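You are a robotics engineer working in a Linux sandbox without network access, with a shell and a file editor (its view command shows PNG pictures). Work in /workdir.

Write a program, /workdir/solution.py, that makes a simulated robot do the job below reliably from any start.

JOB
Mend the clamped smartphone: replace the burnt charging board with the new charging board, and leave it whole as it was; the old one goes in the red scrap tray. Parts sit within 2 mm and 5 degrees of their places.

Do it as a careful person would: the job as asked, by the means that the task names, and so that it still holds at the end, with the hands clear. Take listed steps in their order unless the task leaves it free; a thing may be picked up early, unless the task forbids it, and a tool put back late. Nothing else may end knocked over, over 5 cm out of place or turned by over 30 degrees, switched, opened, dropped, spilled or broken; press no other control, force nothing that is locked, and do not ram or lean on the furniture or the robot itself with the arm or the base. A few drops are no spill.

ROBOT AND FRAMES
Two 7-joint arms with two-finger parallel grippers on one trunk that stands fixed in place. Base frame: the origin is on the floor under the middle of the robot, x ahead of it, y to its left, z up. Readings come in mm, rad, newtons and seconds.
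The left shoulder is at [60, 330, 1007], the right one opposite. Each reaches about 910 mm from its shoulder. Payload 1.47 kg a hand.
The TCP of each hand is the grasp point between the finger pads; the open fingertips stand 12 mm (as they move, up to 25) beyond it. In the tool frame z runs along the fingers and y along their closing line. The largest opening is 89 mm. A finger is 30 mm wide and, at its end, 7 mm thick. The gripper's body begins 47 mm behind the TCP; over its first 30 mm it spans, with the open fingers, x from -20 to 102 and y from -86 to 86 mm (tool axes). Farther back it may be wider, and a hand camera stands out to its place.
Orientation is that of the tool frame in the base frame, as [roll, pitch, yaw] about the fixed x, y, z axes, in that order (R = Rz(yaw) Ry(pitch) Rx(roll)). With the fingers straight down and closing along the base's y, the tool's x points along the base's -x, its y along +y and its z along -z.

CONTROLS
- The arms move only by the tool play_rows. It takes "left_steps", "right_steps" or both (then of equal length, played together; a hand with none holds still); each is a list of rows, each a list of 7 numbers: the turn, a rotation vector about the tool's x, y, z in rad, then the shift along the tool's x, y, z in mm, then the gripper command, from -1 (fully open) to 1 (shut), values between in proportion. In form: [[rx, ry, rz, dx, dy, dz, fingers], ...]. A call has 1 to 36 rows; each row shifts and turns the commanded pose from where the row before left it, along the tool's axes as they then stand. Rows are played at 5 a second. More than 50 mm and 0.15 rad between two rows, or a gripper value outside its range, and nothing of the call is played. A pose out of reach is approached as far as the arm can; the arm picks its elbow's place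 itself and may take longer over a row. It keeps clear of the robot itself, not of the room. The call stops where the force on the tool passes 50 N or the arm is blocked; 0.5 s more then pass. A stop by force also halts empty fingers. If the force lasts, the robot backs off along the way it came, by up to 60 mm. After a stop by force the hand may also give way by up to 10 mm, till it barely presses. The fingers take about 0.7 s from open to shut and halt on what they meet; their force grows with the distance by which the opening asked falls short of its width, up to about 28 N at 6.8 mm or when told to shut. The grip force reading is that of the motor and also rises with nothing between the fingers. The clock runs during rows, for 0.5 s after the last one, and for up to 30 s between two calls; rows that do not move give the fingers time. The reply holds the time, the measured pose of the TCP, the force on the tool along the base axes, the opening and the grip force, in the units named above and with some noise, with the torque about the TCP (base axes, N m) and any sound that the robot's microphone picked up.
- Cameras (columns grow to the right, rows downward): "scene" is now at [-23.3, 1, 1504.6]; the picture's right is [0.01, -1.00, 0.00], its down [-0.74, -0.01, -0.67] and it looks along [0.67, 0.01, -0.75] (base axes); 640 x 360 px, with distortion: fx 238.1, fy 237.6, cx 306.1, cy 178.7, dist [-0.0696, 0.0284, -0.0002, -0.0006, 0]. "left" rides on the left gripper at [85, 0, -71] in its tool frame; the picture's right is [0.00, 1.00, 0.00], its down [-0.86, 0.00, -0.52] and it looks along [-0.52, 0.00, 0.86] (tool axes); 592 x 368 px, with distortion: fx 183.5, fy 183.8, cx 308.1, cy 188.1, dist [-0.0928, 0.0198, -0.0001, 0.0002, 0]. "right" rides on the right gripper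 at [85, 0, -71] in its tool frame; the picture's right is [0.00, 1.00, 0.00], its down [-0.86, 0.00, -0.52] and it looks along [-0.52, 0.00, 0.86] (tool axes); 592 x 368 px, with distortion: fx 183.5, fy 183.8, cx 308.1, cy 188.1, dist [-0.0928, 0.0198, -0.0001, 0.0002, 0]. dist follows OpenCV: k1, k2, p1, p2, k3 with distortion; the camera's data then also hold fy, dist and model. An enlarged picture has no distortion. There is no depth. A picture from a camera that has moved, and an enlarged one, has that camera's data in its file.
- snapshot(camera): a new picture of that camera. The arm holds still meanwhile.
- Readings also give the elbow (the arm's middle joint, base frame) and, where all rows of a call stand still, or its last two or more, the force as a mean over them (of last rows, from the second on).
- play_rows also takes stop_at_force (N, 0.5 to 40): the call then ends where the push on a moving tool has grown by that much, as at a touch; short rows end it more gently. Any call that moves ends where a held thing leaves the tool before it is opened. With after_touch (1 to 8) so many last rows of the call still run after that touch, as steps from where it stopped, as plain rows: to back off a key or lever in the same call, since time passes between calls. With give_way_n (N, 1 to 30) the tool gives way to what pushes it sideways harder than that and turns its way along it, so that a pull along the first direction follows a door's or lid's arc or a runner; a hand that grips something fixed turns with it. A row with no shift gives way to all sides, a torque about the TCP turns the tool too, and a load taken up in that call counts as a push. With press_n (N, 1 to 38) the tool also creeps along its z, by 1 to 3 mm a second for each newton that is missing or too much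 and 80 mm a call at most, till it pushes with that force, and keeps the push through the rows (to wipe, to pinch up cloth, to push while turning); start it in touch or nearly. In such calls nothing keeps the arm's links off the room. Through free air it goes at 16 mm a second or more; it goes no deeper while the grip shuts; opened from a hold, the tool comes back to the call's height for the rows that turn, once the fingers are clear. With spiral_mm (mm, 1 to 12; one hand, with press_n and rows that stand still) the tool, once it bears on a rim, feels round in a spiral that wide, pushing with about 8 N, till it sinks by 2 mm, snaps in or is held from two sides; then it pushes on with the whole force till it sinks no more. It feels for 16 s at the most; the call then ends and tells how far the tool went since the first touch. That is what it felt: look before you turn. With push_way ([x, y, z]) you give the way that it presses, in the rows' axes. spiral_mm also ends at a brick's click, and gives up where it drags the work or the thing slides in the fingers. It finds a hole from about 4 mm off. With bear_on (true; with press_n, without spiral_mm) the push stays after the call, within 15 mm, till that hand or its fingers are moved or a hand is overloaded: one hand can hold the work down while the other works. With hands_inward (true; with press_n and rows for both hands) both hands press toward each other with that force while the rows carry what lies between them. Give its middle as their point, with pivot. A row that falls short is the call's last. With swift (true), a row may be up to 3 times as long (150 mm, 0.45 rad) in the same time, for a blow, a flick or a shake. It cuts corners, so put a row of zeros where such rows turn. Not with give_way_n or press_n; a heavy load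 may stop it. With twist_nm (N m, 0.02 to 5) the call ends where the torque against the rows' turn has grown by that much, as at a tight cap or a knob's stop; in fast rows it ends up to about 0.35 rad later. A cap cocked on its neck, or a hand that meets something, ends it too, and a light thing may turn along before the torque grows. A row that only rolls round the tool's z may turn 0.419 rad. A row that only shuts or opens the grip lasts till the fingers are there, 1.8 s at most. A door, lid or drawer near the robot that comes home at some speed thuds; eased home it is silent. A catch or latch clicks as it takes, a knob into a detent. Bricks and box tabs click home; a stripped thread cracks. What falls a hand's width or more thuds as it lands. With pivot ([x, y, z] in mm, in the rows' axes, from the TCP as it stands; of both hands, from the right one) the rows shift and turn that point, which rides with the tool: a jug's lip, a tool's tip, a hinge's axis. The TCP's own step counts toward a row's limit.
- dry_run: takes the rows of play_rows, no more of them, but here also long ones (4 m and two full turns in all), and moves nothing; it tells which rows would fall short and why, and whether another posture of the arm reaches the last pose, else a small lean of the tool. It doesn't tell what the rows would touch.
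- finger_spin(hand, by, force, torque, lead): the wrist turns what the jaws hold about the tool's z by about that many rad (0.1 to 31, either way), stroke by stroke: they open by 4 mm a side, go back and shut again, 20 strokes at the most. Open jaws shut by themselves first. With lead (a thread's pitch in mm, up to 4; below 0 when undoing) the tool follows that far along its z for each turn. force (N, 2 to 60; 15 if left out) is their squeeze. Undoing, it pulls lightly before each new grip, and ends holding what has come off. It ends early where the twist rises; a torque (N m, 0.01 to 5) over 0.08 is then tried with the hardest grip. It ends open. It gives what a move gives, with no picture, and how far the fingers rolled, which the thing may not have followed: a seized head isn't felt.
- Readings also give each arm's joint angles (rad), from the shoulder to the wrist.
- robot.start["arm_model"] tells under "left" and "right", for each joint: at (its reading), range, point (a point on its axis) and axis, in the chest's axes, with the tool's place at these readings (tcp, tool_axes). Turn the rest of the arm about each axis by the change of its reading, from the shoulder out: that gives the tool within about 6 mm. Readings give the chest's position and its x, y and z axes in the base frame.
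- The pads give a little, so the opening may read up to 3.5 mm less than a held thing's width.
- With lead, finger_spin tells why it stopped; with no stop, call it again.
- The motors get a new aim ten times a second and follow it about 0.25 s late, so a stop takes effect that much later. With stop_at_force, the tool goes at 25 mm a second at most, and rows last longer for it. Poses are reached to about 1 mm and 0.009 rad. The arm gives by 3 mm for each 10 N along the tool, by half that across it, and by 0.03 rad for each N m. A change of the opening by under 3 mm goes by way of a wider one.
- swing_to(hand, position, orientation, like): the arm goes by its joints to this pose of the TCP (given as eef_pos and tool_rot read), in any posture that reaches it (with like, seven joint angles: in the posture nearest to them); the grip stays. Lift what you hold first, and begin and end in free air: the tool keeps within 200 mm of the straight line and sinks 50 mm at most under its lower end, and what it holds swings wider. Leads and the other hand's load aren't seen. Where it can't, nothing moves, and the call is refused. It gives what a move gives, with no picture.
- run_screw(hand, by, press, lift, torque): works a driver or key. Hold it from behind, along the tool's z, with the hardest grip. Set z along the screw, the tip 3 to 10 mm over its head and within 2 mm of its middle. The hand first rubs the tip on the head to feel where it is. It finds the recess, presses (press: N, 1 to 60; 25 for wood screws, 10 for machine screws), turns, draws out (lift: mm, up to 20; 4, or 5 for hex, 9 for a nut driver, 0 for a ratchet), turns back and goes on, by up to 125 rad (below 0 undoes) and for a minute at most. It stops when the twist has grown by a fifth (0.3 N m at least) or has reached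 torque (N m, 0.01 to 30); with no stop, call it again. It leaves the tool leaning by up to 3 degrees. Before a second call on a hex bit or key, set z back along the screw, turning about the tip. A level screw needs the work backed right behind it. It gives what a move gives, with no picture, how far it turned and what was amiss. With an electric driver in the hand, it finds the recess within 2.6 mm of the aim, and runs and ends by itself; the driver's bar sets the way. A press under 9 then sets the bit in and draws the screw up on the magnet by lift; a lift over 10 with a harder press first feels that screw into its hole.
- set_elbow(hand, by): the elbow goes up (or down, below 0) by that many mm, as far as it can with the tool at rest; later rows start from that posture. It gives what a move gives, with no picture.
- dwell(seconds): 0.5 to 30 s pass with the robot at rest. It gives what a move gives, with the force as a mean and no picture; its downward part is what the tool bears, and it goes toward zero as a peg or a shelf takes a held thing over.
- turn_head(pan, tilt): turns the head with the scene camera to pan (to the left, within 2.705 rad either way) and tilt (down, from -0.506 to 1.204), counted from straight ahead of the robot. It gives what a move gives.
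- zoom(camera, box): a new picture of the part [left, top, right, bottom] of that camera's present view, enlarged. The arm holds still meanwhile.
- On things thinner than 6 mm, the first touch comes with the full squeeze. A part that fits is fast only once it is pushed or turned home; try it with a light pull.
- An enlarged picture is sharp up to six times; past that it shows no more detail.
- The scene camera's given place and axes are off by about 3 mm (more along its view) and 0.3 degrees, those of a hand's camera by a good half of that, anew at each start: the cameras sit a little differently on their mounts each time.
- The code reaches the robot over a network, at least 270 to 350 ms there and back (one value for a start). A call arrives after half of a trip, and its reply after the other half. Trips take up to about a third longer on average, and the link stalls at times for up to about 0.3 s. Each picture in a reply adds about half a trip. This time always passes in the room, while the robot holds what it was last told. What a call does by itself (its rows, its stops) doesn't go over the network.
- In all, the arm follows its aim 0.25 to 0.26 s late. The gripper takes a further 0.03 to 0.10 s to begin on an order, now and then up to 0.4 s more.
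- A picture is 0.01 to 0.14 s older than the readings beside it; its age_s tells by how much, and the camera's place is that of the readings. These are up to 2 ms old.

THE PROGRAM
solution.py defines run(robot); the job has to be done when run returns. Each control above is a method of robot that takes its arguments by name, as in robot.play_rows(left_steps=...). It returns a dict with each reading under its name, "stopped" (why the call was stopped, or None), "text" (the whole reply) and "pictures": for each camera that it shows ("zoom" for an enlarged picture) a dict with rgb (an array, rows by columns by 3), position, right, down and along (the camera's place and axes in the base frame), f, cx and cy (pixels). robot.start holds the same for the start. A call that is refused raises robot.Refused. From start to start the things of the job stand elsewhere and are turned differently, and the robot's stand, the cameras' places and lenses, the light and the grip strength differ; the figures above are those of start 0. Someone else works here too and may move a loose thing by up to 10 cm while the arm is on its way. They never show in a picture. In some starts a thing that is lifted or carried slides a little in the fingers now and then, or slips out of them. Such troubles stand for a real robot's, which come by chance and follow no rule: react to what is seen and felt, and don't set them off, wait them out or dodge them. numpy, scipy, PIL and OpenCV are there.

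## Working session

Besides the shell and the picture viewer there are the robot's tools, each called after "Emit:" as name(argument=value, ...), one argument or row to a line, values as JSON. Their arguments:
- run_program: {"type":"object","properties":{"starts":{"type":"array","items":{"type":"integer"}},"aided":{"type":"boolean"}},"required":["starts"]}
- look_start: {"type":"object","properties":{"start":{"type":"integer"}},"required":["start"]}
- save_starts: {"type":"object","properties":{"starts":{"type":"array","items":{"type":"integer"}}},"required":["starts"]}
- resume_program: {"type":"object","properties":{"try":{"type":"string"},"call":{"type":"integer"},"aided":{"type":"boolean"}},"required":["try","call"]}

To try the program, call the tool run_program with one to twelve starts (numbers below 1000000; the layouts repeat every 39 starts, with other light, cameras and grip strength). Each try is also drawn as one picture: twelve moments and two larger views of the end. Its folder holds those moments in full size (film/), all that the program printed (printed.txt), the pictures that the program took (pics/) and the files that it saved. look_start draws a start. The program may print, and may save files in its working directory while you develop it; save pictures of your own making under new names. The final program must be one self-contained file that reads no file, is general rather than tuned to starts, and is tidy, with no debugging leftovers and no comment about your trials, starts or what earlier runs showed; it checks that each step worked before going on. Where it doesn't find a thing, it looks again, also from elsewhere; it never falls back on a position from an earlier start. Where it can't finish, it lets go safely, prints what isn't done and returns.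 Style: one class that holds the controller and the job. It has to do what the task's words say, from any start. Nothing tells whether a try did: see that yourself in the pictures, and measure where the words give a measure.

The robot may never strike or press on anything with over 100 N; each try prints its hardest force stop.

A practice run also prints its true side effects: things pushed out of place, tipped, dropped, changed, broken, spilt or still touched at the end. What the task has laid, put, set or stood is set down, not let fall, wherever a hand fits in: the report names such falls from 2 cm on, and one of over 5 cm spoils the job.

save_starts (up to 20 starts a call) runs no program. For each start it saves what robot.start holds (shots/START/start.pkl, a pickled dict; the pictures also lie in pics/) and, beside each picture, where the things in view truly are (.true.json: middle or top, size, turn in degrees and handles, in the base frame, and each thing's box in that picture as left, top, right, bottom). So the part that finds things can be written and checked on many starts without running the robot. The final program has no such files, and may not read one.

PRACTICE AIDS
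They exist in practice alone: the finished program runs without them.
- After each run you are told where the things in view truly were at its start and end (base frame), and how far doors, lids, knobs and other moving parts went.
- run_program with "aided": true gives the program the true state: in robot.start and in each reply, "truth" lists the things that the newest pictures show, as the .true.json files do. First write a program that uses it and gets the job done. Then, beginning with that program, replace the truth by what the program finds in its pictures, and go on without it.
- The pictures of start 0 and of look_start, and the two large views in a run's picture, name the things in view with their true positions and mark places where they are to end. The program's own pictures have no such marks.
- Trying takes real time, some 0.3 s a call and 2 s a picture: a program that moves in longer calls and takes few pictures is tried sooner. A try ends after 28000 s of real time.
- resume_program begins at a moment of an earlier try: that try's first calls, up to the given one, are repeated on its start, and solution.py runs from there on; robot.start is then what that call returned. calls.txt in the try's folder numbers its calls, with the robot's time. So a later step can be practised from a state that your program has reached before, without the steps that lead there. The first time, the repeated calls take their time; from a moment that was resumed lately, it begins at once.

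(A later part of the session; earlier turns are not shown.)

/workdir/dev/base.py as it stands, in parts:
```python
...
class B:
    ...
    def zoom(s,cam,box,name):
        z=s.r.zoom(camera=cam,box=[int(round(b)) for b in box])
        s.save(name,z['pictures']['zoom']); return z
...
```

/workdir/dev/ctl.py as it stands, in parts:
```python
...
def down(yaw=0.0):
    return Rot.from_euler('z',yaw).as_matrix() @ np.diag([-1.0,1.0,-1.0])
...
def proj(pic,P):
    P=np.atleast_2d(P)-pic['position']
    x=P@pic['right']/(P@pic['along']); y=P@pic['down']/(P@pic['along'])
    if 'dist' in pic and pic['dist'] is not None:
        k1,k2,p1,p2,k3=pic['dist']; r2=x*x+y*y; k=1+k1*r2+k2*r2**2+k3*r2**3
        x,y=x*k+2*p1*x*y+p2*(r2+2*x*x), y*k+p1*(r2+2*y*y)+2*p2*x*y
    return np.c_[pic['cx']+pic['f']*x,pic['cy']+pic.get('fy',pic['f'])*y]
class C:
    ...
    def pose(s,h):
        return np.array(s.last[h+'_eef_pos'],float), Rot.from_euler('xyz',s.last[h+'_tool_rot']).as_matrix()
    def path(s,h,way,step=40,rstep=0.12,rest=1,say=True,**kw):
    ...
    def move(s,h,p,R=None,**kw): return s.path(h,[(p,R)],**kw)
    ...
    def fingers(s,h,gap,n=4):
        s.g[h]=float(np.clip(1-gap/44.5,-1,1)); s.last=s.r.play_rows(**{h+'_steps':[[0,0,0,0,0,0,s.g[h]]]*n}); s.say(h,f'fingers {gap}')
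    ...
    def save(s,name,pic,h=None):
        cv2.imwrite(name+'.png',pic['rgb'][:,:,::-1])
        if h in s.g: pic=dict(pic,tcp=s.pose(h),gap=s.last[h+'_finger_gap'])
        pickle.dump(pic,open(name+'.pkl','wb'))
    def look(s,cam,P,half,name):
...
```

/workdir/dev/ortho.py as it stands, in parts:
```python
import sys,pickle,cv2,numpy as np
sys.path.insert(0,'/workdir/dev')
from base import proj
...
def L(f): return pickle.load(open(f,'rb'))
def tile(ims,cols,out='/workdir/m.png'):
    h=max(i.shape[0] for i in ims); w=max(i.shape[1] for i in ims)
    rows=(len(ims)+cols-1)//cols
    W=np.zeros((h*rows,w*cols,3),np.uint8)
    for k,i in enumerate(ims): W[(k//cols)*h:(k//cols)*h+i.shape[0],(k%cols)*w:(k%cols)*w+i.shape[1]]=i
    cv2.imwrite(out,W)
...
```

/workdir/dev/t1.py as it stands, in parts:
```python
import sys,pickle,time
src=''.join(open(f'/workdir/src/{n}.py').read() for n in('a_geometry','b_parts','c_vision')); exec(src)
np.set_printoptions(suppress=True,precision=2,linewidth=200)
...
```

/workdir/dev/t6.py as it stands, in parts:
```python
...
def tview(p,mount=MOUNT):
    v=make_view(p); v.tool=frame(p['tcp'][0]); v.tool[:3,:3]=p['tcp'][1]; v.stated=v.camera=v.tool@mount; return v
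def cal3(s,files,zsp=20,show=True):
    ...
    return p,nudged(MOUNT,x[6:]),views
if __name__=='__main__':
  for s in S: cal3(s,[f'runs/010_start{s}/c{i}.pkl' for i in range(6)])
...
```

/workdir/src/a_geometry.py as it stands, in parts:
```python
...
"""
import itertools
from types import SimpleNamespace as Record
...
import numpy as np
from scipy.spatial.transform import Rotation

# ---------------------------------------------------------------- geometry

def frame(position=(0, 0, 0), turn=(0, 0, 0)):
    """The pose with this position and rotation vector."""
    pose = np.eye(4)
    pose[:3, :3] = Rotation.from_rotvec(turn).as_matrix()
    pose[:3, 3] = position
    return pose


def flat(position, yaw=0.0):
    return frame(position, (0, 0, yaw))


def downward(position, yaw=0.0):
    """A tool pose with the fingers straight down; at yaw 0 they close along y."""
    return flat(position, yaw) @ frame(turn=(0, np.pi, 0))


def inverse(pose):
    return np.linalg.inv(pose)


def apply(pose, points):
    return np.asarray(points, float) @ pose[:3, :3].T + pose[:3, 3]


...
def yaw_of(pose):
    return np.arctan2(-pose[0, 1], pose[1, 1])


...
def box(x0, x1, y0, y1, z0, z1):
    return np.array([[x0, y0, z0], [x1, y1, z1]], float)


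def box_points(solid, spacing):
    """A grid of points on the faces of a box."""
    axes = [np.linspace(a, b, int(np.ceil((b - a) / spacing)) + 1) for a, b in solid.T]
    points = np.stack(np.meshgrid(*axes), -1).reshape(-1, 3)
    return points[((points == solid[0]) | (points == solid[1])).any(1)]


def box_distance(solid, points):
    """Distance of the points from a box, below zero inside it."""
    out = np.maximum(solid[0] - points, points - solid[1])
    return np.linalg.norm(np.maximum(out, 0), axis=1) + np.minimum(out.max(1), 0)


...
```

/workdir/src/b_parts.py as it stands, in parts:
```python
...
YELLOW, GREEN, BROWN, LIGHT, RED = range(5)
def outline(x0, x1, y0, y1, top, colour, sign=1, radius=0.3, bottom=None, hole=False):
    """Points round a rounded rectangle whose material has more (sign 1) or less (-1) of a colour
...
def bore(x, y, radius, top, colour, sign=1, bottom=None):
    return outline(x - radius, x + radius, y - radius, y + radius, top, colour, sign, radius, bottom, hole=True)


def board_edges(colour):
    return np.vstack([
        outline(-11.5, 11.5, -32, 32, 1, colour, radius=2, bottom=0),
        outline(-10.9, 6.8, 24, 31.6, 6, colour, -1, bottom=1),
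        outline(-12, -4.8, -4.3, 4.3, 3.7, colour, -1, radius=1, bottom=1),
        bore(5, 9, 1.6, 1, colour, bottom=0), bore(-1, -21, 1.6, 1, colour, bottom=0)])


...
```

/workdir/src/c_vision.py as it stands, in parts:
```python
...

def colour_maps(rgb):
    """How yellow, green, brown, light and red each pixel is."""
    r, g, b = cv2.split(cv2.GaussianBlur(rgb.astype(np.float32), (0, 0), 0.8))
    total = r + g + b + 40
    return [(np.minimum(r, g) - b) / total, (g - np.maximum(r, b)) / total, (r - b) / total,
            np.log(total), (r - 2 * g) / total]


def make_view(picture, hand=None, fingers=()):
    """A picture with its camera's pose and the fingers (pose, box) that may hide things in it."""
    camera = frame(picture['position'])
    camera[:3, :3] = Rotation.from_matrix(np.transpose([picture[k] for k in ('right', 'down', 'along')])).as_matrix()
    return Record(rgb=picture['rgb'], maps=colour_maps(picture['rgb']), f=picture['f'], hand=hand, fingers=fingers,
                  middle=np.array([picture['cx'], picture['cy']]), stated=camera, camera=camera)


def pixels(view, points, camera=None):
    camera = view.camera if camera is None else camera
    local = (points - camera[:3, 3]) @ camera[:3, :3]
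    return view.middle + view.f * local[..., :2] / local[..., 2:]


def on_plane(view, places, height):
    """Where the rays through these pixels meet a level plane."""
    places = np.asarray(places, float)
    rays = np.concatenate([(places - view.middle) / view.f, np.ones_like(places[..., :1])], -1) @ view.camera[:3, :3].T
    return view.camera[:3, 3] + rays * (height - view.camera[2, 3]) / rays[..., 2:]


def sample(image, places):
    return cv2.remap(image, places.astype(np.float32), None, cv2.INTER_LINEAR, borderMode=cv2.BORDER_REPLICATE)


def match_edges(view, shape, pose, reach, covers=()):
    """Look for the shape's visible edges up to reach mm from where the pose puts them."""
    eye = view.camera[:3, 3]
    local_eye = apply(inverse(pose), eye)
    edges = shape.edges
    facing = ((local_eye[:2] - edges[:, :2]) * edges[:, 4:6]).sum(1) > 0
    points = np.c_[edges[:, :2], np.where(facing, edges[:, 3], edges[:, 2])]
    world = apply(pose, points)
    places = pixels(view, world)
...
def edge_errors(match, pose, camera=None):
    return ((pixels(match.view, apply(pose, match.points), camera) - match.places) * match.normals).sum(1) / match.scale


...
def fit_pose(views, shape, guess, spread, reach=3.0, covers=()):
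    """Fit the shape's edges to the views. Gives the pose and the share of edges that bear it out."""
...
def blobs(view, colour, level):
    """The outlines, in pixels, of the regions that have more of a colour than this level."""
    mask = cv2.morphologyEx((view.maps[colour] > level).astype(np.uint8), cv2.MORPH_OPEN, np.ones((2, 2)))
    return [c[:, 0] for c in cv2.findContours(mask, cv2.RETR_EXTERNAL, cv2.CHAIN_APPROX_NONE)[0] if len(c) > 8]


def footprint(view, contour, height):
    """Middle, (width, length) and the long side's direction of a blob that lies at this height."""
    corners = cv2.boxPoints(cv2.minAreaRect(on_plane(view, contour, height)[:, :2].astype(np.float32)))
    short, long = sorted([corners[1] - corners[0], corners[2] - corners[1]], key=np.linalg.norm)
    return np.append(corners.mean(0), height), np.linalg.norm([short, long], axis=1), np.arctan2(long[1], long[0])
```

```bash
cd /workdir && cat dev/ctl.py > solution.py && cat >> solution.py <<'E'
def run(robot):
    c=C(robot)
    for h,s in(('left',1),('right',-1)):
        R=down(s*np.pi/2); p=[440.,s*240.,1030.]
        c.last=robot.swing_to(hand=h,position=p,orientation=[float(x) for x in Rot.from_matrix(R).as_euler('xyz')],like=[0,0,0,2.1,0,1.3,-1.4])
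        c.aim[h]=(np.array(p),R)
        c.move(h,[380,s*380,1050],say=False)
    sc=robot.snapshot(camera='scene')['pictures']['scene']
    h='right'; Y=Rot.from_euler('y',0.65).as_matrix()
    c.move(h,[400,-30,1060],down(-np.pi/2),say=False)
    for k,(yaw,gap) in enumerate(((-np.pi/2,13),(-np.pi,13),(-np.pi,36))):
        c.move(h,[400,-30,1060],Y@down(yaw),say=False); c.fingers(h,gap)
        p,R=c.pose(h); u=proj(sc,p-R[:,2]*60)[0]
        c.save(f'hand{k}',robot.zoom(camera='scene',box=[int(u[0]-80),int(u[1]-45),int(u[0]+80),int(u[1]+45)])['pictures']['zoom'],h)
    c.move(h,[400,-30,1060],down(-np.pi/2),say=False)
    c.move(h,[540,-60,900],say=False); c.fingers(h,80)
    for k,(p,yaw) in enumerate((([690,-140,830],-np.pi/2),([690,-140,830],-0.3),([640,-140,830],-np.pi),([660,-100,830],-1.5*np.pi))):
        c.move(h,p,down(yaw),say=False,rest=2); c.look(h,[690,-130,755],90,f'k{k}')
E
cat > dev/o2.py <<'E'
import sys;sys.path.insert(0,'dev')
from t6 import *
from ortho import tile
ims=[]
for k in range(3):
    p=L(f'runs/013_start0/hand{k}.pkl'); v=make_view(p); T=frame(p['tcp'][0]); T[:3,:3]=p['tcp'][1]
    s=3; a=np.arange(-110,120,1/s); z=np.arange(-170,40,1/s); A,Z=np.meshgrid(a,z)
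    P=np.stack([A*(k==0),A*(k>0),Z],-1); im=sample(v.rgb,pixels(v,apply(T,P)))[:,:,::-1]; im=(255*(im/255)**.5).astype(np.uint8); ov=im.copy()
    for x in range(-100,120,20): cv2.line(ov,((x+110)*s,0),((x+110)*s,999),(0,255,255)); cv2.putText(im,str(x),((x+110)*s,12),0,.4,(0,0,255)); cv2.putText(ov,str(x),((x+110)*s,12),0,.4,(0,0,255))
    for x in range(-160,40,20): cv2.line(ov,(0,(x+170)*s),(999,(x+170)*s),(0,255,255)); cv2.putText(im,str(x),(0,(x+170)*s),0,.4,(0,0,255)); cv2.putText(ov,str(x),(0,(x+170)*s),0,.4,(0,0,255))
    ims.append(cv2.addWeighted(im,.75,ov,.25,0))
tile(ims,3)
E
```

```text
(no output)
```

Emit:
run_program(
  starts=[0],
  aided=true,
)

```text
start 0: the program ran to its end; ended at 53 s after 26 calls; force stops 0; side effects: none; picture: runs/013_start0/film.png
truly, at the start (base frame, mm): new charging board middle [566.0, -270.0, 743.0], turned 131.0 degrees; steel flex clip middle [632.0, -51.0, 764.0], turned -90.0 degrees; black ringer module middle [629.0, -79.0, 764.0], turned -90.0 degrees; burnt charging board middle [620.0, -60.0, 763.0], turned -90.0 degrees; scrap top [670.0, 210.0, 744.0], turned -90.0 degrees; red scrap tray middle [670.0, 210.0, 750.0], turned -90.0 degrees; board rest middle [650.0, -250.0, 744.0], turned -90.0 degrees; battery drawer middle [689.0, 492.0, 1017.0], slid to -0.0 (shut 0.0, open 115.0); sim tray drawer middle [689.0, 492.0, 955.0], slid to 0.0 (shut 0.0, open 115.0)
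truly, at the end (base frame, mm): new charging board middle [566.0, -270.0, 743.0], turned 131.0 degrees; steel flex clip middle [632.0, -51.0, 764.0], turned -90.0 degrees; black ringer module middle [629.0, -79.0, 764.0], turned -90.0 degrees; burnt charging board middle [620.0, -60.0, 763.0], turned -90.0 degrees; scrap top [670.0, 210.0, 744.0], turned -90.0 degrees; board rest middle [650.0, -250.0, 744.0], turned -90.0 degrees; phone leaflet middle [856.0, -100.0, 882.0], turned -92.0 degrees; red scrap tray middle [670.0, 210.0, 750.0], turned -90.0 degrees; battery drawer middle [689.0, 492.0, 1017.0], slid to -0.0 (shut 0.0, open 115.0); sim tray drawer middle [689.0, 492.0, 955.0], slid to 0.0 (shut 0.0, open 115.0); lens drawer middle [689.0, 492.0, 893.0], slid to 0.0 (shut 0.0, open 115.0); motor drawer middle [689.0, 592.0, 955.0], slid to -0.0 (shut 0.0, open 115.0); shield drawer middle [689.0, 592.0, 893.0], slid to -0.0 (shut 0.0, open 115.0)
truly, parts that move: battery drawer slides from 0 (shut) to 115 (open) mm: -0 at the start, -0 to -0 on the way, -0 at the end; sim tray drawer slides from 0 (shut) to 115 (open) mm: 0 at the start, 0 to 0 on the way, 0 at the end; lens drawer slides from 0 (shut) to 115 (open) mm: 0 at the start, 0 to 0 on the way, 0 at the end; motor drawer slides from 0 (shut) to 115 (open) mm: -0 at the start, -0 to -0 on the way, -0 at the end; shield drawer slides from 0 (shut) to 115 (open) mm: -0 at the start, -0 to -0 on the way, -0 at the end
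16.4 fingers 13 -> [400.5, -29.9, 1059.4] [-2.494, 0.0, 1.574] F [0.0, -0.7, 0.2] T [-0.01, 0.02, 0.02] gap 12.5 0.1 []
22.4 fingers 13 -> [400.0, -30.1, 1060.2] [-3.14, 0.649, 0.002] F [0.2, -0.2, -0.2] T [0.02, 0.02, 0.0] gap 12.5 0.0 []
26.1 fingers 36 -> [400.0, -30.1, 1060.2] [-3.14, 0.649, 0.002] F [-0.2, 0.2, -0.6] T [-0.02, 0.02, 0.02] gap 35.7 0.0 []
35.0 fingers 80 -> [539.0, -60.4, 899.3] [3.142, 0.0, 1.573] F [0.2, -0.6, 0.1] T [-0.05, 0.02, 0.02] gap 80.3 0.0 []
[('new charg', [566.0, -270.0, 743.0], 131.0, 0, [740.0, 746.0]), ('steel fle', [632.0, -51.0, 764.0], -90.0, 0, [761.0, 766.0]), ('black rin', [629.0, -79.0, 764.0], -90.0, 0, [761.0, 766.0]), ('burnt cha', [620.0, -60.0, 763.0], -90.0, 0, [760.0, 766.0])]
[('new charg', [566.0, -270.0, 743.0], 131.0, 0, [740.0, 746.0]), ('steel fle', [632.0, -51.0, 764.0], -90.0, 0, [761.0, 766.0]), ('black rin', [629.0, -79.0, 764.0], -90.0, 0, [761.0, 766.0]), ('burnt cha', [620.0, -60.0, 763.0], -90.0, 0, [760.0, 766.0])]
[('new charg', [566.0, -270.0, 743.0], 131.0, 0, [740.0, 746.0]), ('steel fle', [632.0, -51.0, 764.0], -90.0, 0, [761.0, 766.0]), ('black rin', [629.0, -79.0, 764.0], -90.0, 0, [761.0, 766.0]), ('burnt cha', [620.0, -60.0, 763.0], -90.0, 0, [760.0, 766.0])]
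[('new charg', [566.0, -270.0, 743.0], 131.0, 0, [740.0, 746.0]), ('steel fle', [632.0, -51.0, 764.0], -90.0, 0, [761.0, 766.0]), ('black rin', [629.0, -79.0, 764.0], -90.0, 0, [761.0, 766.0]), ('burnt cha', [620.0, -60.0, 763.0], -90.0, 0, [760.0, 766.0])]
```

```bash
cd /workdir && python dev/o2.py
```

```text
(no output)
```

View /workdir/m.png

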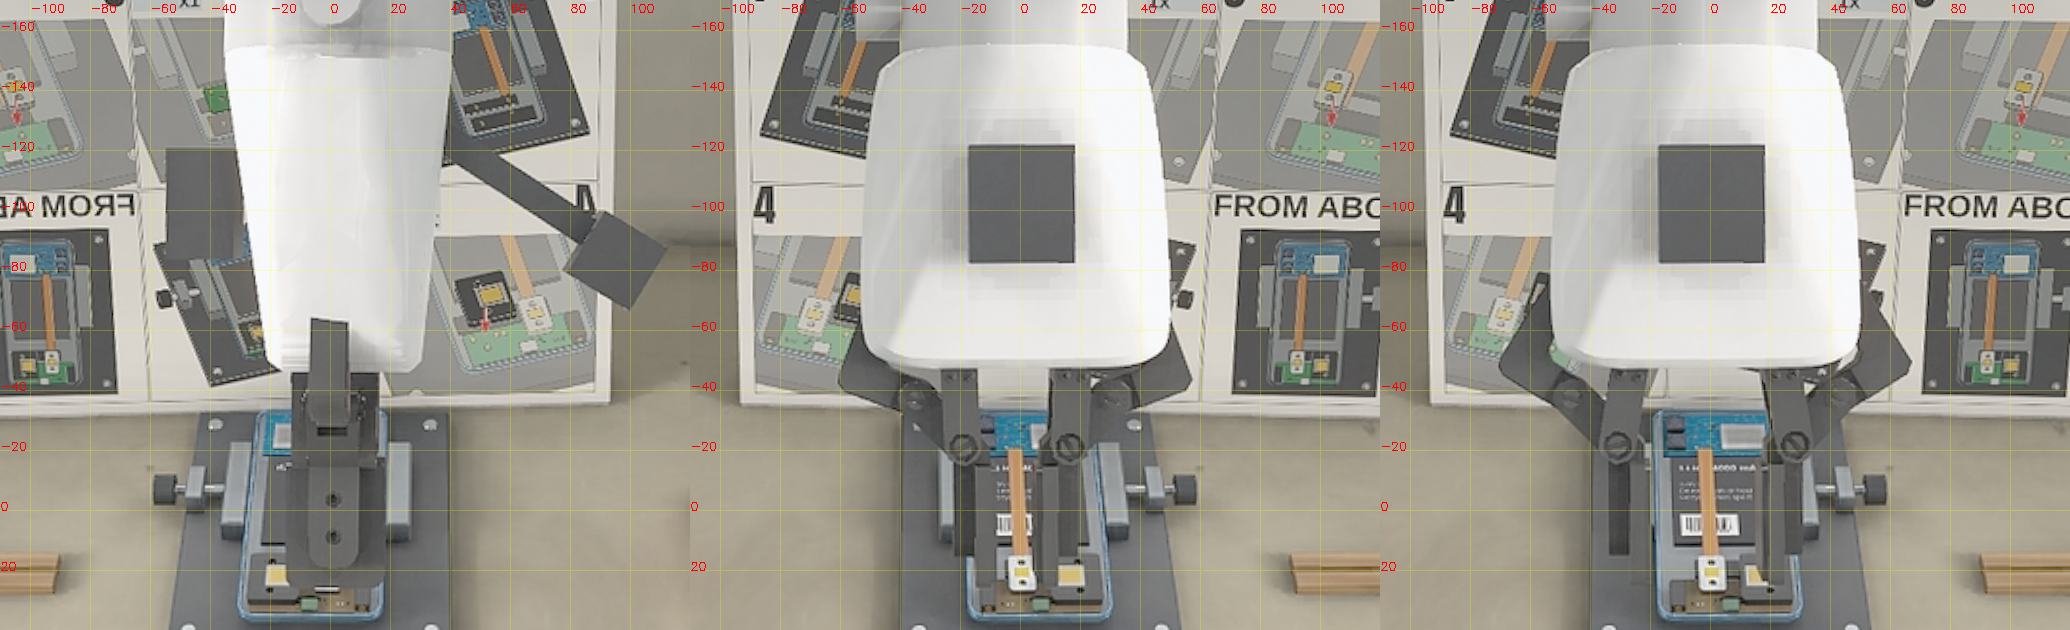

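```bash
cd /workdir && cat > dev/o3.py <<'E'
import sys;sys.path.insert(0,'dev')
from t6 import *
from ortho import tile
ph,mount,_=cal3(0,[f'runs/012_start0/right{i}.pkl' for i in range(6)],0.01)
vs=[tview(L(f),mount) for f in [f'runs/013_start0/k{k}.pkl' for k in range(4)]+['runs/010_start0/w0.pkl','runs/010_start0/w1.pkl']]
def orth(v,z,x0,x1,y0,y1,s,grid=10):
    X,Y=np.meshgrid(np.arange(x1,x0,-1/s),np.arange(y1,y0,-1/s),indexing='ij')
    im=sample(v.rgb,pixels(v,apply(ph,np.stack([X,Y,X*0+z],-1))))[:,:,::-1]; im=(255*(im/255)**.55).astype(np.uint8)
    if not grid: return im
    ov=im.copy()
    for x in range(x0,x1,grid):
        r=int((x1-x)*s); cv2.line(ov,(0,r),(2000,r),(255,255,255)); [cv2.putText(i,str(x),(0,r),0,.35,(0,255,255)) for i in(im,ov)]
    for y in range(y0,y1,grid):
        c=int((y1-y)*s); cv2.line(ov,(c,0),(c,2000),(255,255,255)); [cv2.putText(i,str(y),(c,10),0,.3,(0,255,255)) for i in(im,ov)]
    return cv2.addWeighted(im,.8,ov,.2,0)
def sweep(b,zs,use):
    out=[]
    for z in zs:
        gs=[]
        for i in use:
            g=cv2.GaussianBlur(orth(vs[i],z,*b,5,0).astype(np.float32),(0,0),1.5); g=np.hypot(cv2.Sobel(g,-1,1,0),cv2.Sobel(g,-1,0,1)).sum(2); g-=g.mean(); gs.append(g/np.linalg.norm(g))
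        out.append(np.mean([(a*b_).sum() for a,b_ in itertools.combinations(gs,2)]))
    return zs[np.argmax(out)].round(1),round(float(max(out)),2)
if __name__=='__main__':
    zs=np.arange(-20,15,.5)
    print('jaw',sweep((30,105,-56,-36),zs,[0,1,2,3]),'post',sweep((55,85,-80,-58),zs,[0,1,2,3]),'knob',sweep((55,85,-98,-78),zs,[0,1,2,3]),'bolt',sweep((-22,0,-75,-55),zs,[0,5]),'base',sweep((5,30,-82,-68),zs,[0,1,2,5]))
    tile([orth(vs[i],z,-40,170,-110,90,3) for i,z in((5,-10),(5,2),(0,2),(1,2),(2,2),(3,2))],3)
E
python dev/o3.py
```

```text
0 pos [-0.07  0.06 -0.  ] yaw 0.0004 mount [ 1.37 -3.25 -2.54] [ 1.34  2.57 -0.53] rms 0.100 0.13
jaw (np.float64(1.0), 0.62) post (np.float64(1.5), 0.43) knob (np.float64(-7.0), 0.31) bolt (np.float64(-11.5), 0.39) base (np.float64(-14.5), 0.64)
```

View /workdir/m.png

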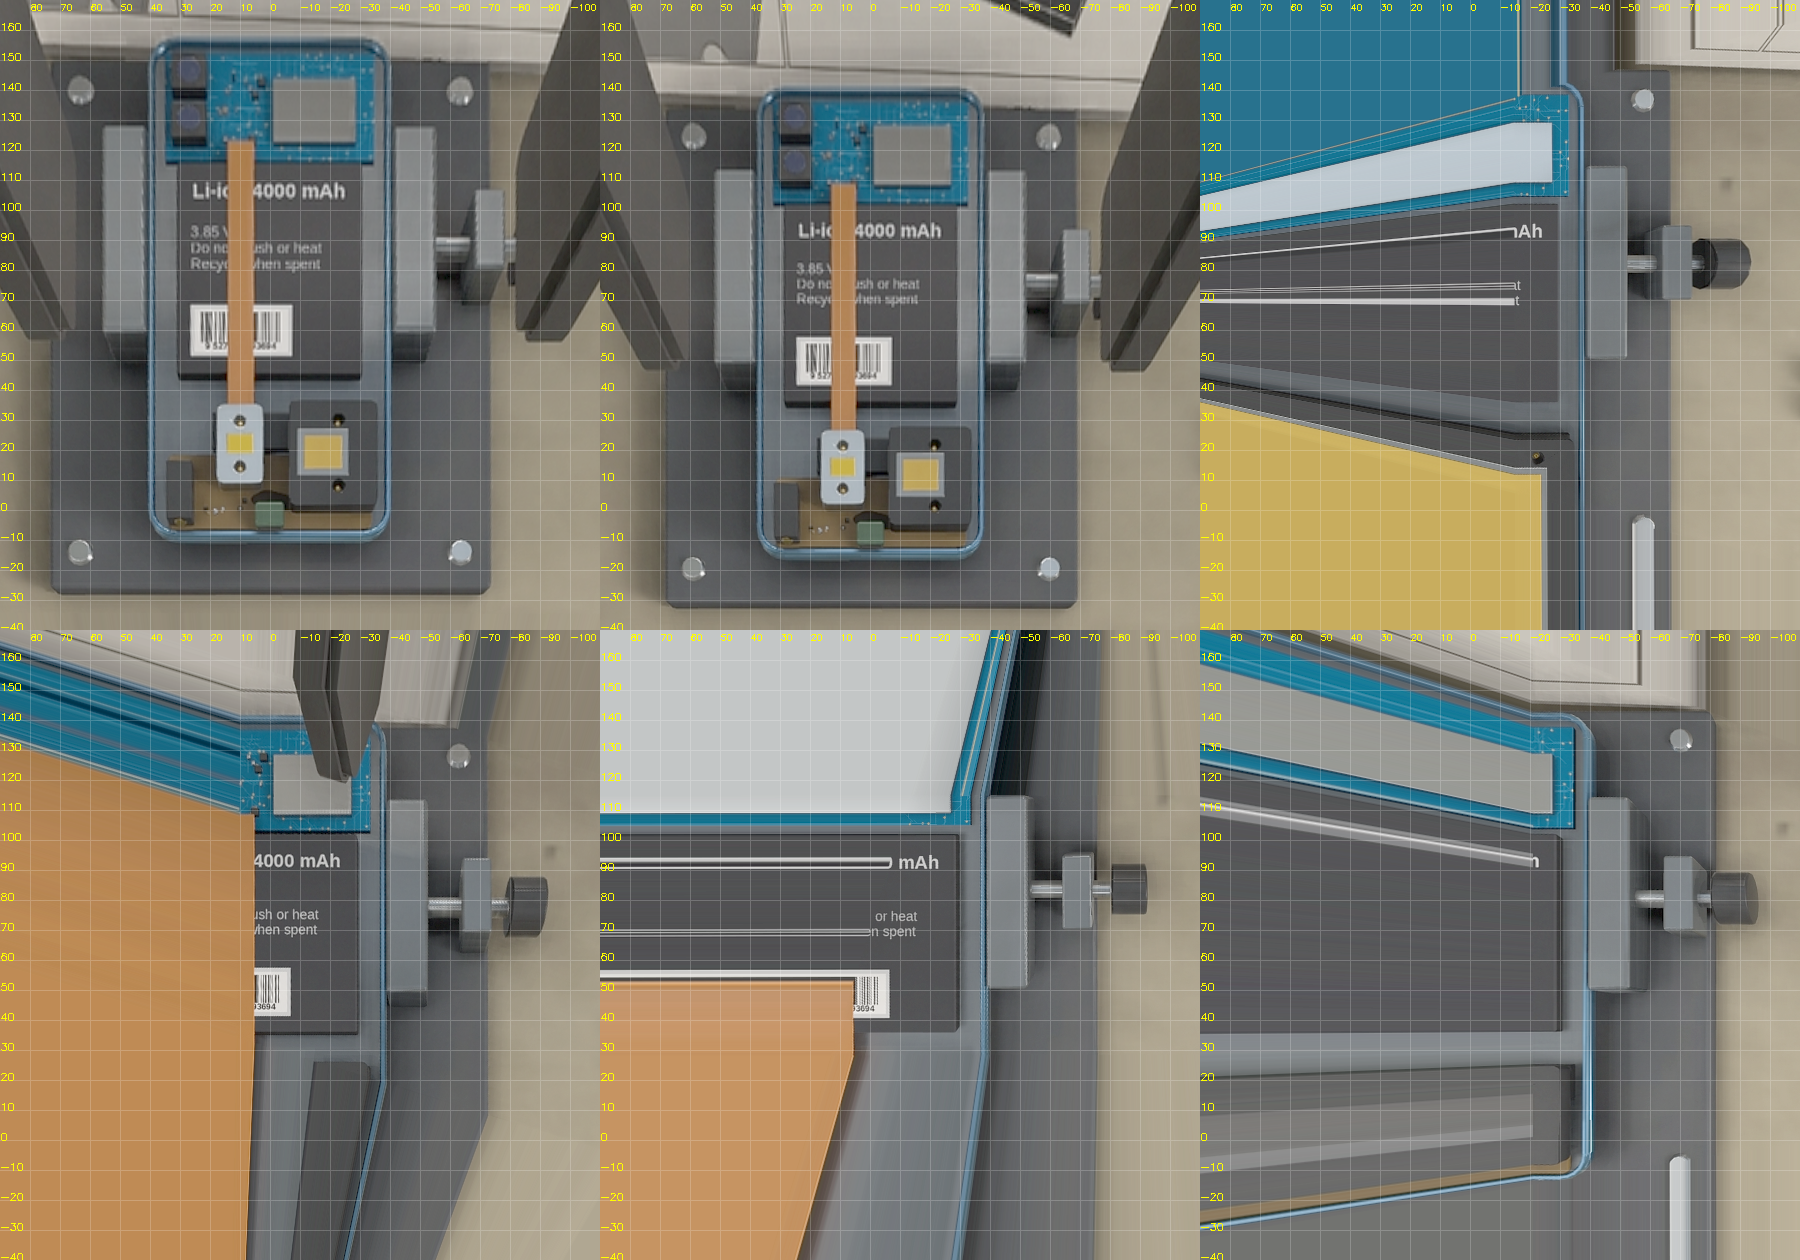

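```bash
cd /workdir && python - <<'E'
import pickle
S=pickle.load(open('shots/3/start.pkl','rb')); print(list(S.keys())); print(S['chest position'],S['chest axes'],[ (k,v['rgb'].shape) for k,v in S['pictures'].items()], S['arm_model']['left']['point'][0])
import numpy as np
print(np.unique([pickle.load(open(f'shots/{s}/start.pkl','rb'))['chest position'] for s in range(39)],axis=0).std(0))
E
python - <<'E'
s=open('/workdir/src/b_parts.py').read()
s=s[:s.index('def board_edges')]+'''def board(name, colour, levels):
    jack, socket = box(-10.9, 6.8, 24, 31.6, 1, 6), box(-12, -4.8, -4.3, 4.3, 1, 3.7)
    edges = np.vstack([
        outline(-11.5, 11.5, -32, 32, 1, colour, radius=2, bottom=0),
        outline(*jack[:, :2].T.ravel(), 6, colour, -1, bottom=1),
        outline(*socket[:, :2].T.ravel(), 3.7, colour, -1, radius=1, bottom=1),
        bore(5, 9, 1.6, 1, colour, bottom=0), bore(-1, -21, 1.6, 1, colour, bottom=0)])
    return Record(name=name, edges=edges, solids=[jack, box(-11.5, 11.5, -32, 32, 0, 1), socket], centre=np.array([0, 0, 1.0]),
                  mark=Record(colour=colour, levels=levels, middle=(0, 0, 1), size=(23, 62)), holes=[(5, 9, 0), (-1, -21, 0)],
                  seating=Record(axis=1, offset=0.0, height=2.1, lean=0.0), snaps=False, pose=None)


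def ringer():
    edges = np.vstack([
        outline(4, 14, -22, -10.5, 6.6, YELLOW), outline(2, 16, -24, -8.5, 6.4, LIGHT),
        bore(-1, -21, 1.8, 6.3, LIGHT), bore(19, -21, 1.8, 6.3, LIGHT)])
    return Record(name='ringer', edges=edges, solids=[box(-7, 25, -33, -6, 1, 6.3)], centre=np.array([9, -19.5, 6.0]),
                  mark=Record(colour=YELLOW, levels=(0.09, 0.14), middle=(9, -16.25, 6.6), size=(10, 11.5)),
                  holes=[(-1, -21, 1), (19, -21, 1)], seating=Record(axis=0, offset=-2.0, height=2.0, lean=0.0), snaps=True, pose=None)


def clip():
    edges = np.vstack([
        outline(9, 15, 5, 13, 5.9, YELLOW), outline(0, 24, 1.95, 16.05, 5.7, LIGHT, radius=2),
        bore(5, 9, 1.75, 5.7, LIGHT), bore(19, 9, 1.75, 5.7, LIGHT)])
    return Record(name='flex clip', edges=edges, solids=[box(0, 24, 2, 16, 1, 5.7)], centre=np.array([12, 9, 5.5]),
                  mark=Record(colour=YELLOW, levels=(0.09, 0.14), middle=(12, 9, 5.9), size=(6, 8)),
                  holes=[(5, 9, 1), (19, 9, 1)], seating=Record(axis=1, offset=11.3, height=2.6, lean=-0.075), snaps=True, pose=None)


BENCH = 740.0      # nominal height of the bench, checked by touch
SEAT = 20.0        # the clamp holds the board's seat this far above the bench
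PIN_TOP = 4.3
CLAMP = [box(-27, 153, -75, 75, -20, -12), box(-14.5, 141, -37.5, 37.5, -12, 1), box(50, 114, -51, 51, -12, 1.2),
         box(70, 94, -90, -51, -20, 4), box(35.5, 102, -28, 28, 1, 2.8), box(24, 110, 5, 13, 1, 3.1), box(104, 138, -33, 33, 1, 5)]
CLAMP += [box(x - 4, x + 4, y - 4, y + 4, -12, -10.5) for x in (-15, 141) for y in (-64, 64)]
TRAY_SIZE, TRAY_FLOOR = (85, 110), 4.0
TRAY_WALLS = [box(-43, -38, -55, 55, 0, 20), box(38, 43, -55, 55, 0, 20), box(-43, 43, -55, -50, 0, 20), box(-43, 43, 50, 55, 0, 20)]
LEAFLET_LEAN = 0.26


def bounds(part):
    corners = np.vstack(part.solids)
    return np.array([corners.min(0), corners.max(0)])


# ---------------------------------------------------------------- the hand

SIDE = {'left': 1, 'right': -1}
ELBOW_UP = [0.0, 0.0, 0.0, 2.1, 0.0, 1.3, -1.4]
STRETCH = 634.0    # shoulder to wrist, a little short of a straight arm
FULL_GAP = 89.0
SQUEEZE = 5.5      # how much less than a part's width the fingers are asked for


def fingertip(gap):
    """How far the fingertips stand beyond the TCP; they swing on links."""
    return np.sqrt(54.7 ** 2 - (gap / 2 - 9) ** 2) - 29.4


def finger_boxes(gap):
    """Pads, their backing plates, links and knuckles, in the tool frame."""
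    tip, inner = fingertip(gap), gap / 2
    one = [box(-12.5, 12.5, inner, inner + 7, -15, tip), box(-15, 15, inner, inner + 7, -15, tip - 1.5),
           box(-9, 9, inner + 7, inner + 13.5, -15, tip - 6), box(-15, 15, inner + 1, inner + 19, -47, -15),
           box(-8, 8, inner + 19, inner + 52, -62, -28)]
    return one + [np.sort(solid * (1, -1, 1), axis=0) for solid in one]


@functools.lru_cache
def hand_points(gap):
    """Points all over the hand: close together at the fingertips, sparse on its body and camera."""
    fingers = finger_boxes(gap)
    body = [box(-32, 32, -52, 52, -160, -47), box(76, 112, -18, 18, -122, -65), box(-56, -25, -18, 18, -122, -83)]
    tips = np.vstack([box_points(solid, 2.5) for solid in fingers if solid[1, 2] > 0])
    return np.vstack([tips[tips[:, 2] > fingertip(gap) - 9]] + [box_points(solid, 20) for solid in fingers + body])


def make_grip(part, axis, offset, height, lean, flip):
    """A way to hold the part's first solid, closing along its x (axis 0) or y (axis 1): the fingertips'
    middle stands offset along the solid and at this height, and the hand leans about the closing line."""
    solid = part.solids[0]
    width = solid[1, axis] - solid[0, axis]
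    opening = width + 5
    tips = flat([*solid.mean(0)[:2], height], 0.0 if axis else np.pi / 2) @ frame((offset, 0, 0), (0, lean, 0)) @ downward((0, 0, 0), flip)
    inside = np.stack(np.meshgrid(*[np.linspace(a, b, 1 if k == axis else 15) for k, (a, b) in enumerate(solid.T)]), -1)
    face = apply(inverse(tips), inside.reshape(-1, 3))
    area = np.mean((abs(face[:, 0]) < 13.5) & (face[:, 2] < -0.9)) * np.prod(solid[1] - solid[0]) / width
    return Record(tool=tips @ frame((0, 0, -max(fingertip(width), fingertip(opening)))), axis=axis, width=width,
                  opening=opening, area=area, lean=lean, seating=False)


def seating_grips(part):
    """The two grips, half a turn apart, with which the fingers have room inside the phone."""
    grips = [make_grip(part, flip=flip, **vars(part.seating)) for flip in (np.pi, 0.0)]
    for grip in grips:
        grip.seating = True
    return grips


def other_grips(part):
    """Grips that only serve to fetch a part from an awkward place, the firmest first."""
    grips = [make_grip(part, axis, offset, 1 + room + 12.5 * abs(np.sin(lean)), lean, flip) for axis, offset, room, lean, flip in
             itertools.product((0, 1), np.arange(-16, 17, 2.0), (1.0, 1.8), np.arange(-6, 7) / 10, (np.pi, 0.0))]
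    return sorted((grip for grip in grips if grip.area > 9), key=lambda grip: abs(grip.lean) - np.log(grip.area))


'''
open('/workdir/src/b_parts.py','w').write(s)
s=open('/workdir/src/a_geometry.py').read().replace('import itertools','import functools\nimport itertools')
open('/workdir/src/a_geometry.py','w').write(s)
s=open('/workdir/src/c_vision.py').read()
a=s.index('def colour_maps'); b=s.index('def pixels')
s=s[:a]+'''def colour_maps(rgb):
    """How yellow, green, dark brown, light and red each pixel is."""
    r, g, b = cv2.split(cv2.GaussianBlur(rgb.astype(np.float32), (0, 0), 0.8))
    total = r + g + b + 40
    return [(np.minimum(r, g) - b) / total, (g - np.maximum(r, b)) / total,
            np.minimum(r - b, 2.2 * (g - b)) / total * 250 / (total + 50), np.log(total), (r - 2 * g) / total]


def stated_camera(picture):
    camera = frame(picture['position'])
    camera[:3, :3] = Rotation.from_matrix(np.transpose([picture[k] for k in ('right', 'down', 'along')])).as_matrix()
    return camera


def make_view(picture, camera, fingers=()):
    """An undistorted picture with its camera's pose and the fingers (pose, box) that may hide things."""
    return Record(rgb=picture['rgb'], maps=colour_maps(picture['rgb']), f=picture['f'], camera=camera, fingers=fingers,
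                  middle=np.array([picture['cx'], picture['cy']]))


def zoom_box(lens, camera, point, span):
    """The part of a camera's wide picture that shows span mm round a point."""
    local = apply(inverse(camera), point)
    ray = local[:2] / local[2]
    squared = min(ray @ ray, 3.0)
    middle = [lens['cx'], lens['cy']] + lens['f'] * ray * (1 + lens['dist'][0] * squared + lens['dist'][1] * squared ** 2)
    size = np.array(lens['rgb'].shape[1::-1]) - 1
    half = size / 2 * np.clip(lens['f'] * span / local[2] / size[1], 1 / 6, 1)
    middle = np.clip(middle, half, size - half)
    return [int(round(edge)) for edge in (*(middle - half), *(middle + half))]


'''+s[b:]
s+='''

def guesses(view, part, floor):
    """Poses for the part that blobs of its mark's colour and size suggest, if it lies on this floor."""
    mark, known = part.mark, []
    for contour in (c for level in mark.levels for c in blobs(view, mark.colour, level)):
        middle, size, direction = footprint(view, contour, floor + mark.middle[2] - bounds(part)[0, 2])
        if np.all(abs(np.log((size + 1e-3) / mark.size)) < 0.4) and all(np.linalg.norm(middle - other) > 2 for other in known):
            known.append(middle)
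            for quarter in range(1, 5, 2 if mark.size[1] > 2 * mark.size[0] else 1):
                yield flat(middle, direction + quarter * np.pi / 2) @ frame(-np.array(mark.middle))


def phone_guesses(view, floor):
    """Poses for the phone that pairs of yellow patches, the ringer's and the clip's, suggest."""
    first, second = ringer().mark, clip().mark
    between = np.subtract(second.middle, first.middle)
    for level in first.levels:
        patches = [footprint(view, contour, floor + SEAT + first.middle[2]) for contour in blobs(view, YELLOW, level)]
        for (large, large_size, _), (small, small_size, _) in itertools.permutations([p for p in patches if 3 < p[1][0] and p[1][1] < 16], 2):
            way = small - large
            if abs(np.linalg.norm(way) - np.linalg.norm(between)) < 4 and large_size.prod() > small_size.prod():
                yield flat(large, np.arctan2(way[1], way[0]) - np.arctan2(between[1], between[0])) @ frame(-np.array(first.middle))


def best_fit(view, shape, poses, spread, least=0.55):
    """The fit that the view bears out best, starting from each of the poses; None if there is no good one."""
    fits = [fit_pose([view], shape, pose, spread, 0.08 * np.ptp(shape.edges[:, :2], axis=0).max() + 0.5) for pose in poses]
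    return max((fit for fit in fits if fit.share > least), key=lambda fit: fit.share, default=None)


def tray_in(view, floor):
    """The pose of the largest red thing in the view and whether it shows the tray's whole size."""
    contours = sorted(blobs(view, RED, 0.12), key=cv2.contourArea, reverse=True)
    pieces = [(contour, footprint(view, contour, floor + 12)) for contour in contours[:6]]
    pieces = [(contour, middle) for contour, (middle, size, _) in pieces if 8 < size[0] and size[1] < 170]
    if not pieces:
        return None, False
    near = np.vstack([contour for contour, middle in pieces if np.linalg.norm(middle - pieces[0][1]) < 90])
    middle, size, direction = footprint(view, near, floor + 12)
    return flat([*middle[:2], floor], direction + np.pi / 2), bool(np.all(abs(size - TRAY_SIZE - 8) < 20))


def plan_view(views, floor):
    """Pictures from one viewpoint joined into one that looks straight down on the bench, x up and y to the left."""
    scale, far, left = 1.5, 900.0, 480.0
    eye = views[0].camera[:3, 3]
    x, y = np.meshgrid(np.arange(far, 440, -1 / scale), np.arange(left, -600, -1 / scale), indexing='ij')
    rgb, depth = np.zeros(x.shape + (3,), np.uint8), np.zeros(x.shape)
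    for view in views:
        places = pixels(view, np.stack([x, y, np.full(x.shape, floor)], -1))
        inside = np.minimum(places, view.rgb.shape[1::-1] - places).min(-1)
        rgb[inside > depth] = sample(view.rgb, places)[inside > depth]
        depth = np.maximum(depth, inside)
    picture = dict(rgb=rgb, f=scale * (eye[2] - floor), cx=scale * (left - eye[1]), cy=scale * (far - eye[0]))
    return make_view(picture, downward(eye, np.pi / 2))


def read_bench(view, phone):
    """From the plan view: the bare parts of the bench, the leaflet's face and the wooden rest, in the phone's frame."""
    x, y = np.meshgrid(np.arange(-160, 241.0), np.arange(-440, 441.0), indexing='ij')
    rgb = cv2.GaussianBlur(sample(view.rgb, pixels(view, apply(phone, np.stack([x, y, 0 * x - SEAT], -1)))).astype(np.float32), (0, 0), 1.5)
    colour = np.log((rgb + 8) / (np.median(rgb[(abs(x + 65) < 30) & (abs(y) < 200)], axis=0) + 8))
    light, warmth, green = colour.mean(-1), colour[..., 0] - colour[..., 2], colour[..., 1] - colour[..., [0, 2]].mean(-1)
    bare = (abs(light) < 0.55) & (abs(warmth) < 0.17) & (abs(green) < 0.1)
    bare = cv2.morphologyEx(bare.astype(np.uint8), cv2.MORPH_CLOSE, np.ones((11, 11)))

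    def regions(mask):
        return [np.c_[x[c[:, 0, 1], 0], y[0, c[:, 0, 0]]].astype(np.float32) for c in
                cv2.findContours(cv2.morphologyEx(mask.astype(np.uint8), cv2.MORPH_OPEN, np.ones((3, 3))), cv2.RETR_EXTERNAL, cv2.CHAIN_APPROX_NONE)[0]]

    paper = (light > 0.15) & (warmth < -0.1) & (x > 130) & (abs(y) > 85) & (abs(y) < 300)
    columns = paper.sum(0) > 8
    foot, slant = CLAMP[0][1, 0], 0.0
    if columns.sum() > 100:
        edge = theilslopes(x[paper.argmax(0), 0][columns], y[0, columns], method='joint')
        foot, slant = edge.intercept, edge.slope
    rests = []
    for region in regions((warmth > 0.3) & (green > -0.25)):
        middle, size, angle = cv2.minAreaRect(region)
        if 18 < min(size) < 42 and 40 < max(size) < 125 and box_distance(CLAMP[0], np.array([[*middle, -15]]))[0] > 0:
            rests.append((flat([*middle, -SEAT], np.radians(angle)), box(-size[0] / 2, size[0] / 2, -size[1] / 2, size[1] / 2, 0, 8)))
    leaflet = flat((foot - 2, 0, -SEAT), -np.arctan(slant)) @ frame(turn=(0, LEAFLET_LEAN, 0)), box(0, 100, -300, 300, -50, 400)
    return Record(bare=bare, corner=np.array([x[0, 0], y[0, 0]]), things=[leaflet] + rests)


'''
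s=s.replace("def match_edges(view, shape, pose, reach, covers=()):","def match_edges(view, shape, pose, reach, covers=()):")
open('/workdir/src/c_vision.py','w').write(s)
s=open('/workdir/src/a_geometry.py').read().replace('import Rotation\n','import Rotation\nfrom scipy.stats import theilslopes\n')
open('/workdir/src/a_geometry.py','w').write(s)
E
cat > dev/v.py <<'E'
import sys,pickle,time,json,glob
sys.path.insert(0,'/workdir/dev')
exec(''.join(open(f'/workdir/src/{n}.py').read() for n in('a_geometry','b_parts','c_vision')))
from ortho import tile
np.set_printoptions(suppress=True,precision=2,linewidth=200)
def L(f): return pickle.load(open(f,'rb'))
S=[0,2,4,6,11,15,18,19,21,24,29,37]
def draw(v,f,k=0):
    im=v.rgb[:,:,::-1].copy(); m=f.matches[k]; e=edge_errors(m,f.pose)
    for p,k in zip(pixels(v,apply(f.pose,m.points)),e): cv2.circle(im,tuple(np.round(p).astype(int)),1,(0,255,255) if abs(k)<.3 else (0,0,255),-1)
    return im
E
cat > dev/t7.py <<'E'
from v import *
ims=[]
PH=Record(edges=np.vstack([ringer().edges,clip().edges]),solids=[],centre=np.array([10,-5,6.]))
for s in S:
    d=f'/workdir/runs/010_start{s}/'; T=L(d+'truth.pkl'); ps=[L(d+f'sz{i}.pkl') for i in range(3)]
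    t=time.time(); v=plan_view([make_view(p,stated_camera(p)) for p in ps],740)
    gs=list(phone_guesses(v,740)); f=best_fit(v,PH,gs,[5,5,.1,.001,.001,.2],0.3)
    c=np.array(T['burnt charging board']['centre']); off=f.pose[:3,3]-c
    nb=board('n',GREEN,(0.05,0.1)); g=list(guesses(v,nb,740)); fs=[fit_pose([v],nb,p,[5,5,1,.1,.1,.2],5) for p in g]; n=max(fs,key=lambda f:f.share)
    tr,whole=tray_in(v,740); B=read_bench(v,f.pose)
    print(s,len(gs),'%.2f'%f.share,off[:2],'%.3f'%yaw_of(f.pose),'new',np.array([f.share for f in fs]),(n.pose[:3,3]-off-T['new charging board']['centre'])[:2],round(np.degrees(yaw_of(n.pose))-90-T['new charging board']['yaw'])%360,'tray',(tr[:3,3]-off-c)[:2],whole,'leaf',B.things[0][0][0,3].round(),yaw_of(B.things[0][0]).round(3),'rest',[(p[:2,3],(b[1]-b[0])[:2].round()) for p,b in B.things[1:]],'%.1f'%(time.time()-t))
    ims.append(cv2.resize(cv2.cvtColor(B.bare[::-1,::-1]*255,cv2.COLOR_GRAY2BGR),None,fx=.5,fy=.5))
tile(ims,3)
E
python dev/t7.py
```

```text
['stopped', 'text', 'clock', 'left_eef_pos', 'left_tool_rot', 'left_ft_force', 'left_torque', 'left_finger_gap', 'left_grip_force', 'left_joint angles', 'left_elbow', 'right_eef_pos', 'right_tool_rot', 'right_ft_force', 'right_torque', 'right_finger_gap', 'right_grip_force', 'right_joint angles', 'right_elbow', 'chest position', 'chest axes', 'head pan, tilt', 'pictures', 'arm_model']
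[0.1, -0.1, 1006.9] [[1.0, 0.0, 0.0], [0.0, 1.0, 0.0], [0.0, 0.0, 1.0]] [('scene', (360, 640, 3)), ('right', (368, 592, 3)), ('left', (368, 592, 3))] [60.0, 330.0, 0.0]
[0.09243376 0.09830565 0.14277255]
0 3 0.87 [2.93 0.85] 0.007 new [0.4  0.61] [ 0.1  -1.41] 0 tray [ 47.02 270.79] True leaf 165.0 -0.038 rest [(array([  32.5, -192.5]), array([101.,  27.]))] 1.1
2 2 0.91 [-2.31  1.35] -0.003 new [0.37 0.53] [ 4.84 -0.82] 1 tray [ 50.54 268.5 ] True leaf 163.0 -0.035 rest [(array([  32., -190.]), array([98., 26.]))] 0.9
4 2 0.92 [-6.44  0.31] 0.004 new [0.26 0.19 0.51 0.41] [ 6.9  -1.46] 0 tray [ 47.82 269.56] True leaf 151.0 -0.0 rest [] 1.0
6 2 0.90 [5.77 7.03] 0.003 new [0.35 0.45 0.36 0.46] [ 4.77 -0.17] 0 tray [ 47.83 271.45] True leaf 166.0 0.057 rest [(array([  33.5, -191.5]), array([99., 27.]))] 0.9
11 2 0.76 [ 1.96 -5.4 ] -0.002 new [0.12 0.54 0.23 0.28] [-172.5   245.51] 354 tray [ 50.94 269.37] True leaf 151.0 -0.0 rest [(array([  32.5, -190.5]), array([99., 27.]))] 0.9
15 3 0.89 [0.97 3.5 ] 0.001 new [0.5  0.38] [4.4 0.3] 0 tray [ 49.86 271.42] True leaf 151.0 -0.0 rest [(array([  32.5, -192. ]), array([100.,  27.]))] 0.9
18 2 0.91 [-3.59 -1.62] 0.005 new [0.24 0.2  0.68 0.42] [ 0.82 -0.52] 359 tray [ 48.23 268.34] True leaf 151.0 -0.0 rest [(array([  32.5, -190. ]), array([98., 25.]))] 1.1
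19 3 0.91 [ 4.55 -5.85] 0.001 new [0.36 0.49] [ 5.23 -3.71] 2 tray [ 47.98 271.26] True leaf 151.0 -0.0 rest [(array([  48. , -209.5]), array([ 28., 102.]))] 1.0
21 2 0.71 [-11.86   4.06] -0.004 new [0.37 0.62 0.24 0.26] [-1.95  0.48] 0 tray [ 51.38 268.45] True leaf 171.0 -0.007 rest [(array([  32., -189.]), array([98., 26.]))] 0.9
24 2 0.80 [ 2.99 -0.57] 0.006 new [0.4  0.55] [ 8.   -2.58] 1 tray [ 48.37 269.8 ] True leaf 151.0 -0.0 rest [(array([ 108.78, -251.22]), array([78., 28.]))] 0.8
29 2 0.79 [ 0.43 -3.84] -0.002 new [0.24 0.18 0.33 0.47] [ 4.21 -1.08] 358 tray [ 49.47 269.86] True leaf 151.0 -0.0 rest [(array([  32.5, -191.5]), array([99., 25.]))] 0.9
37 2 0.93 [-0.64 -3.57] -0.000 new [0.63 0.42] [ 4.96 -0.23] 0 tray [ 48.87 268.88] True leaf 151.0 -0.0 rest [(array([  32.82, -191.49]), array([27., 99.]))] 0.8
```

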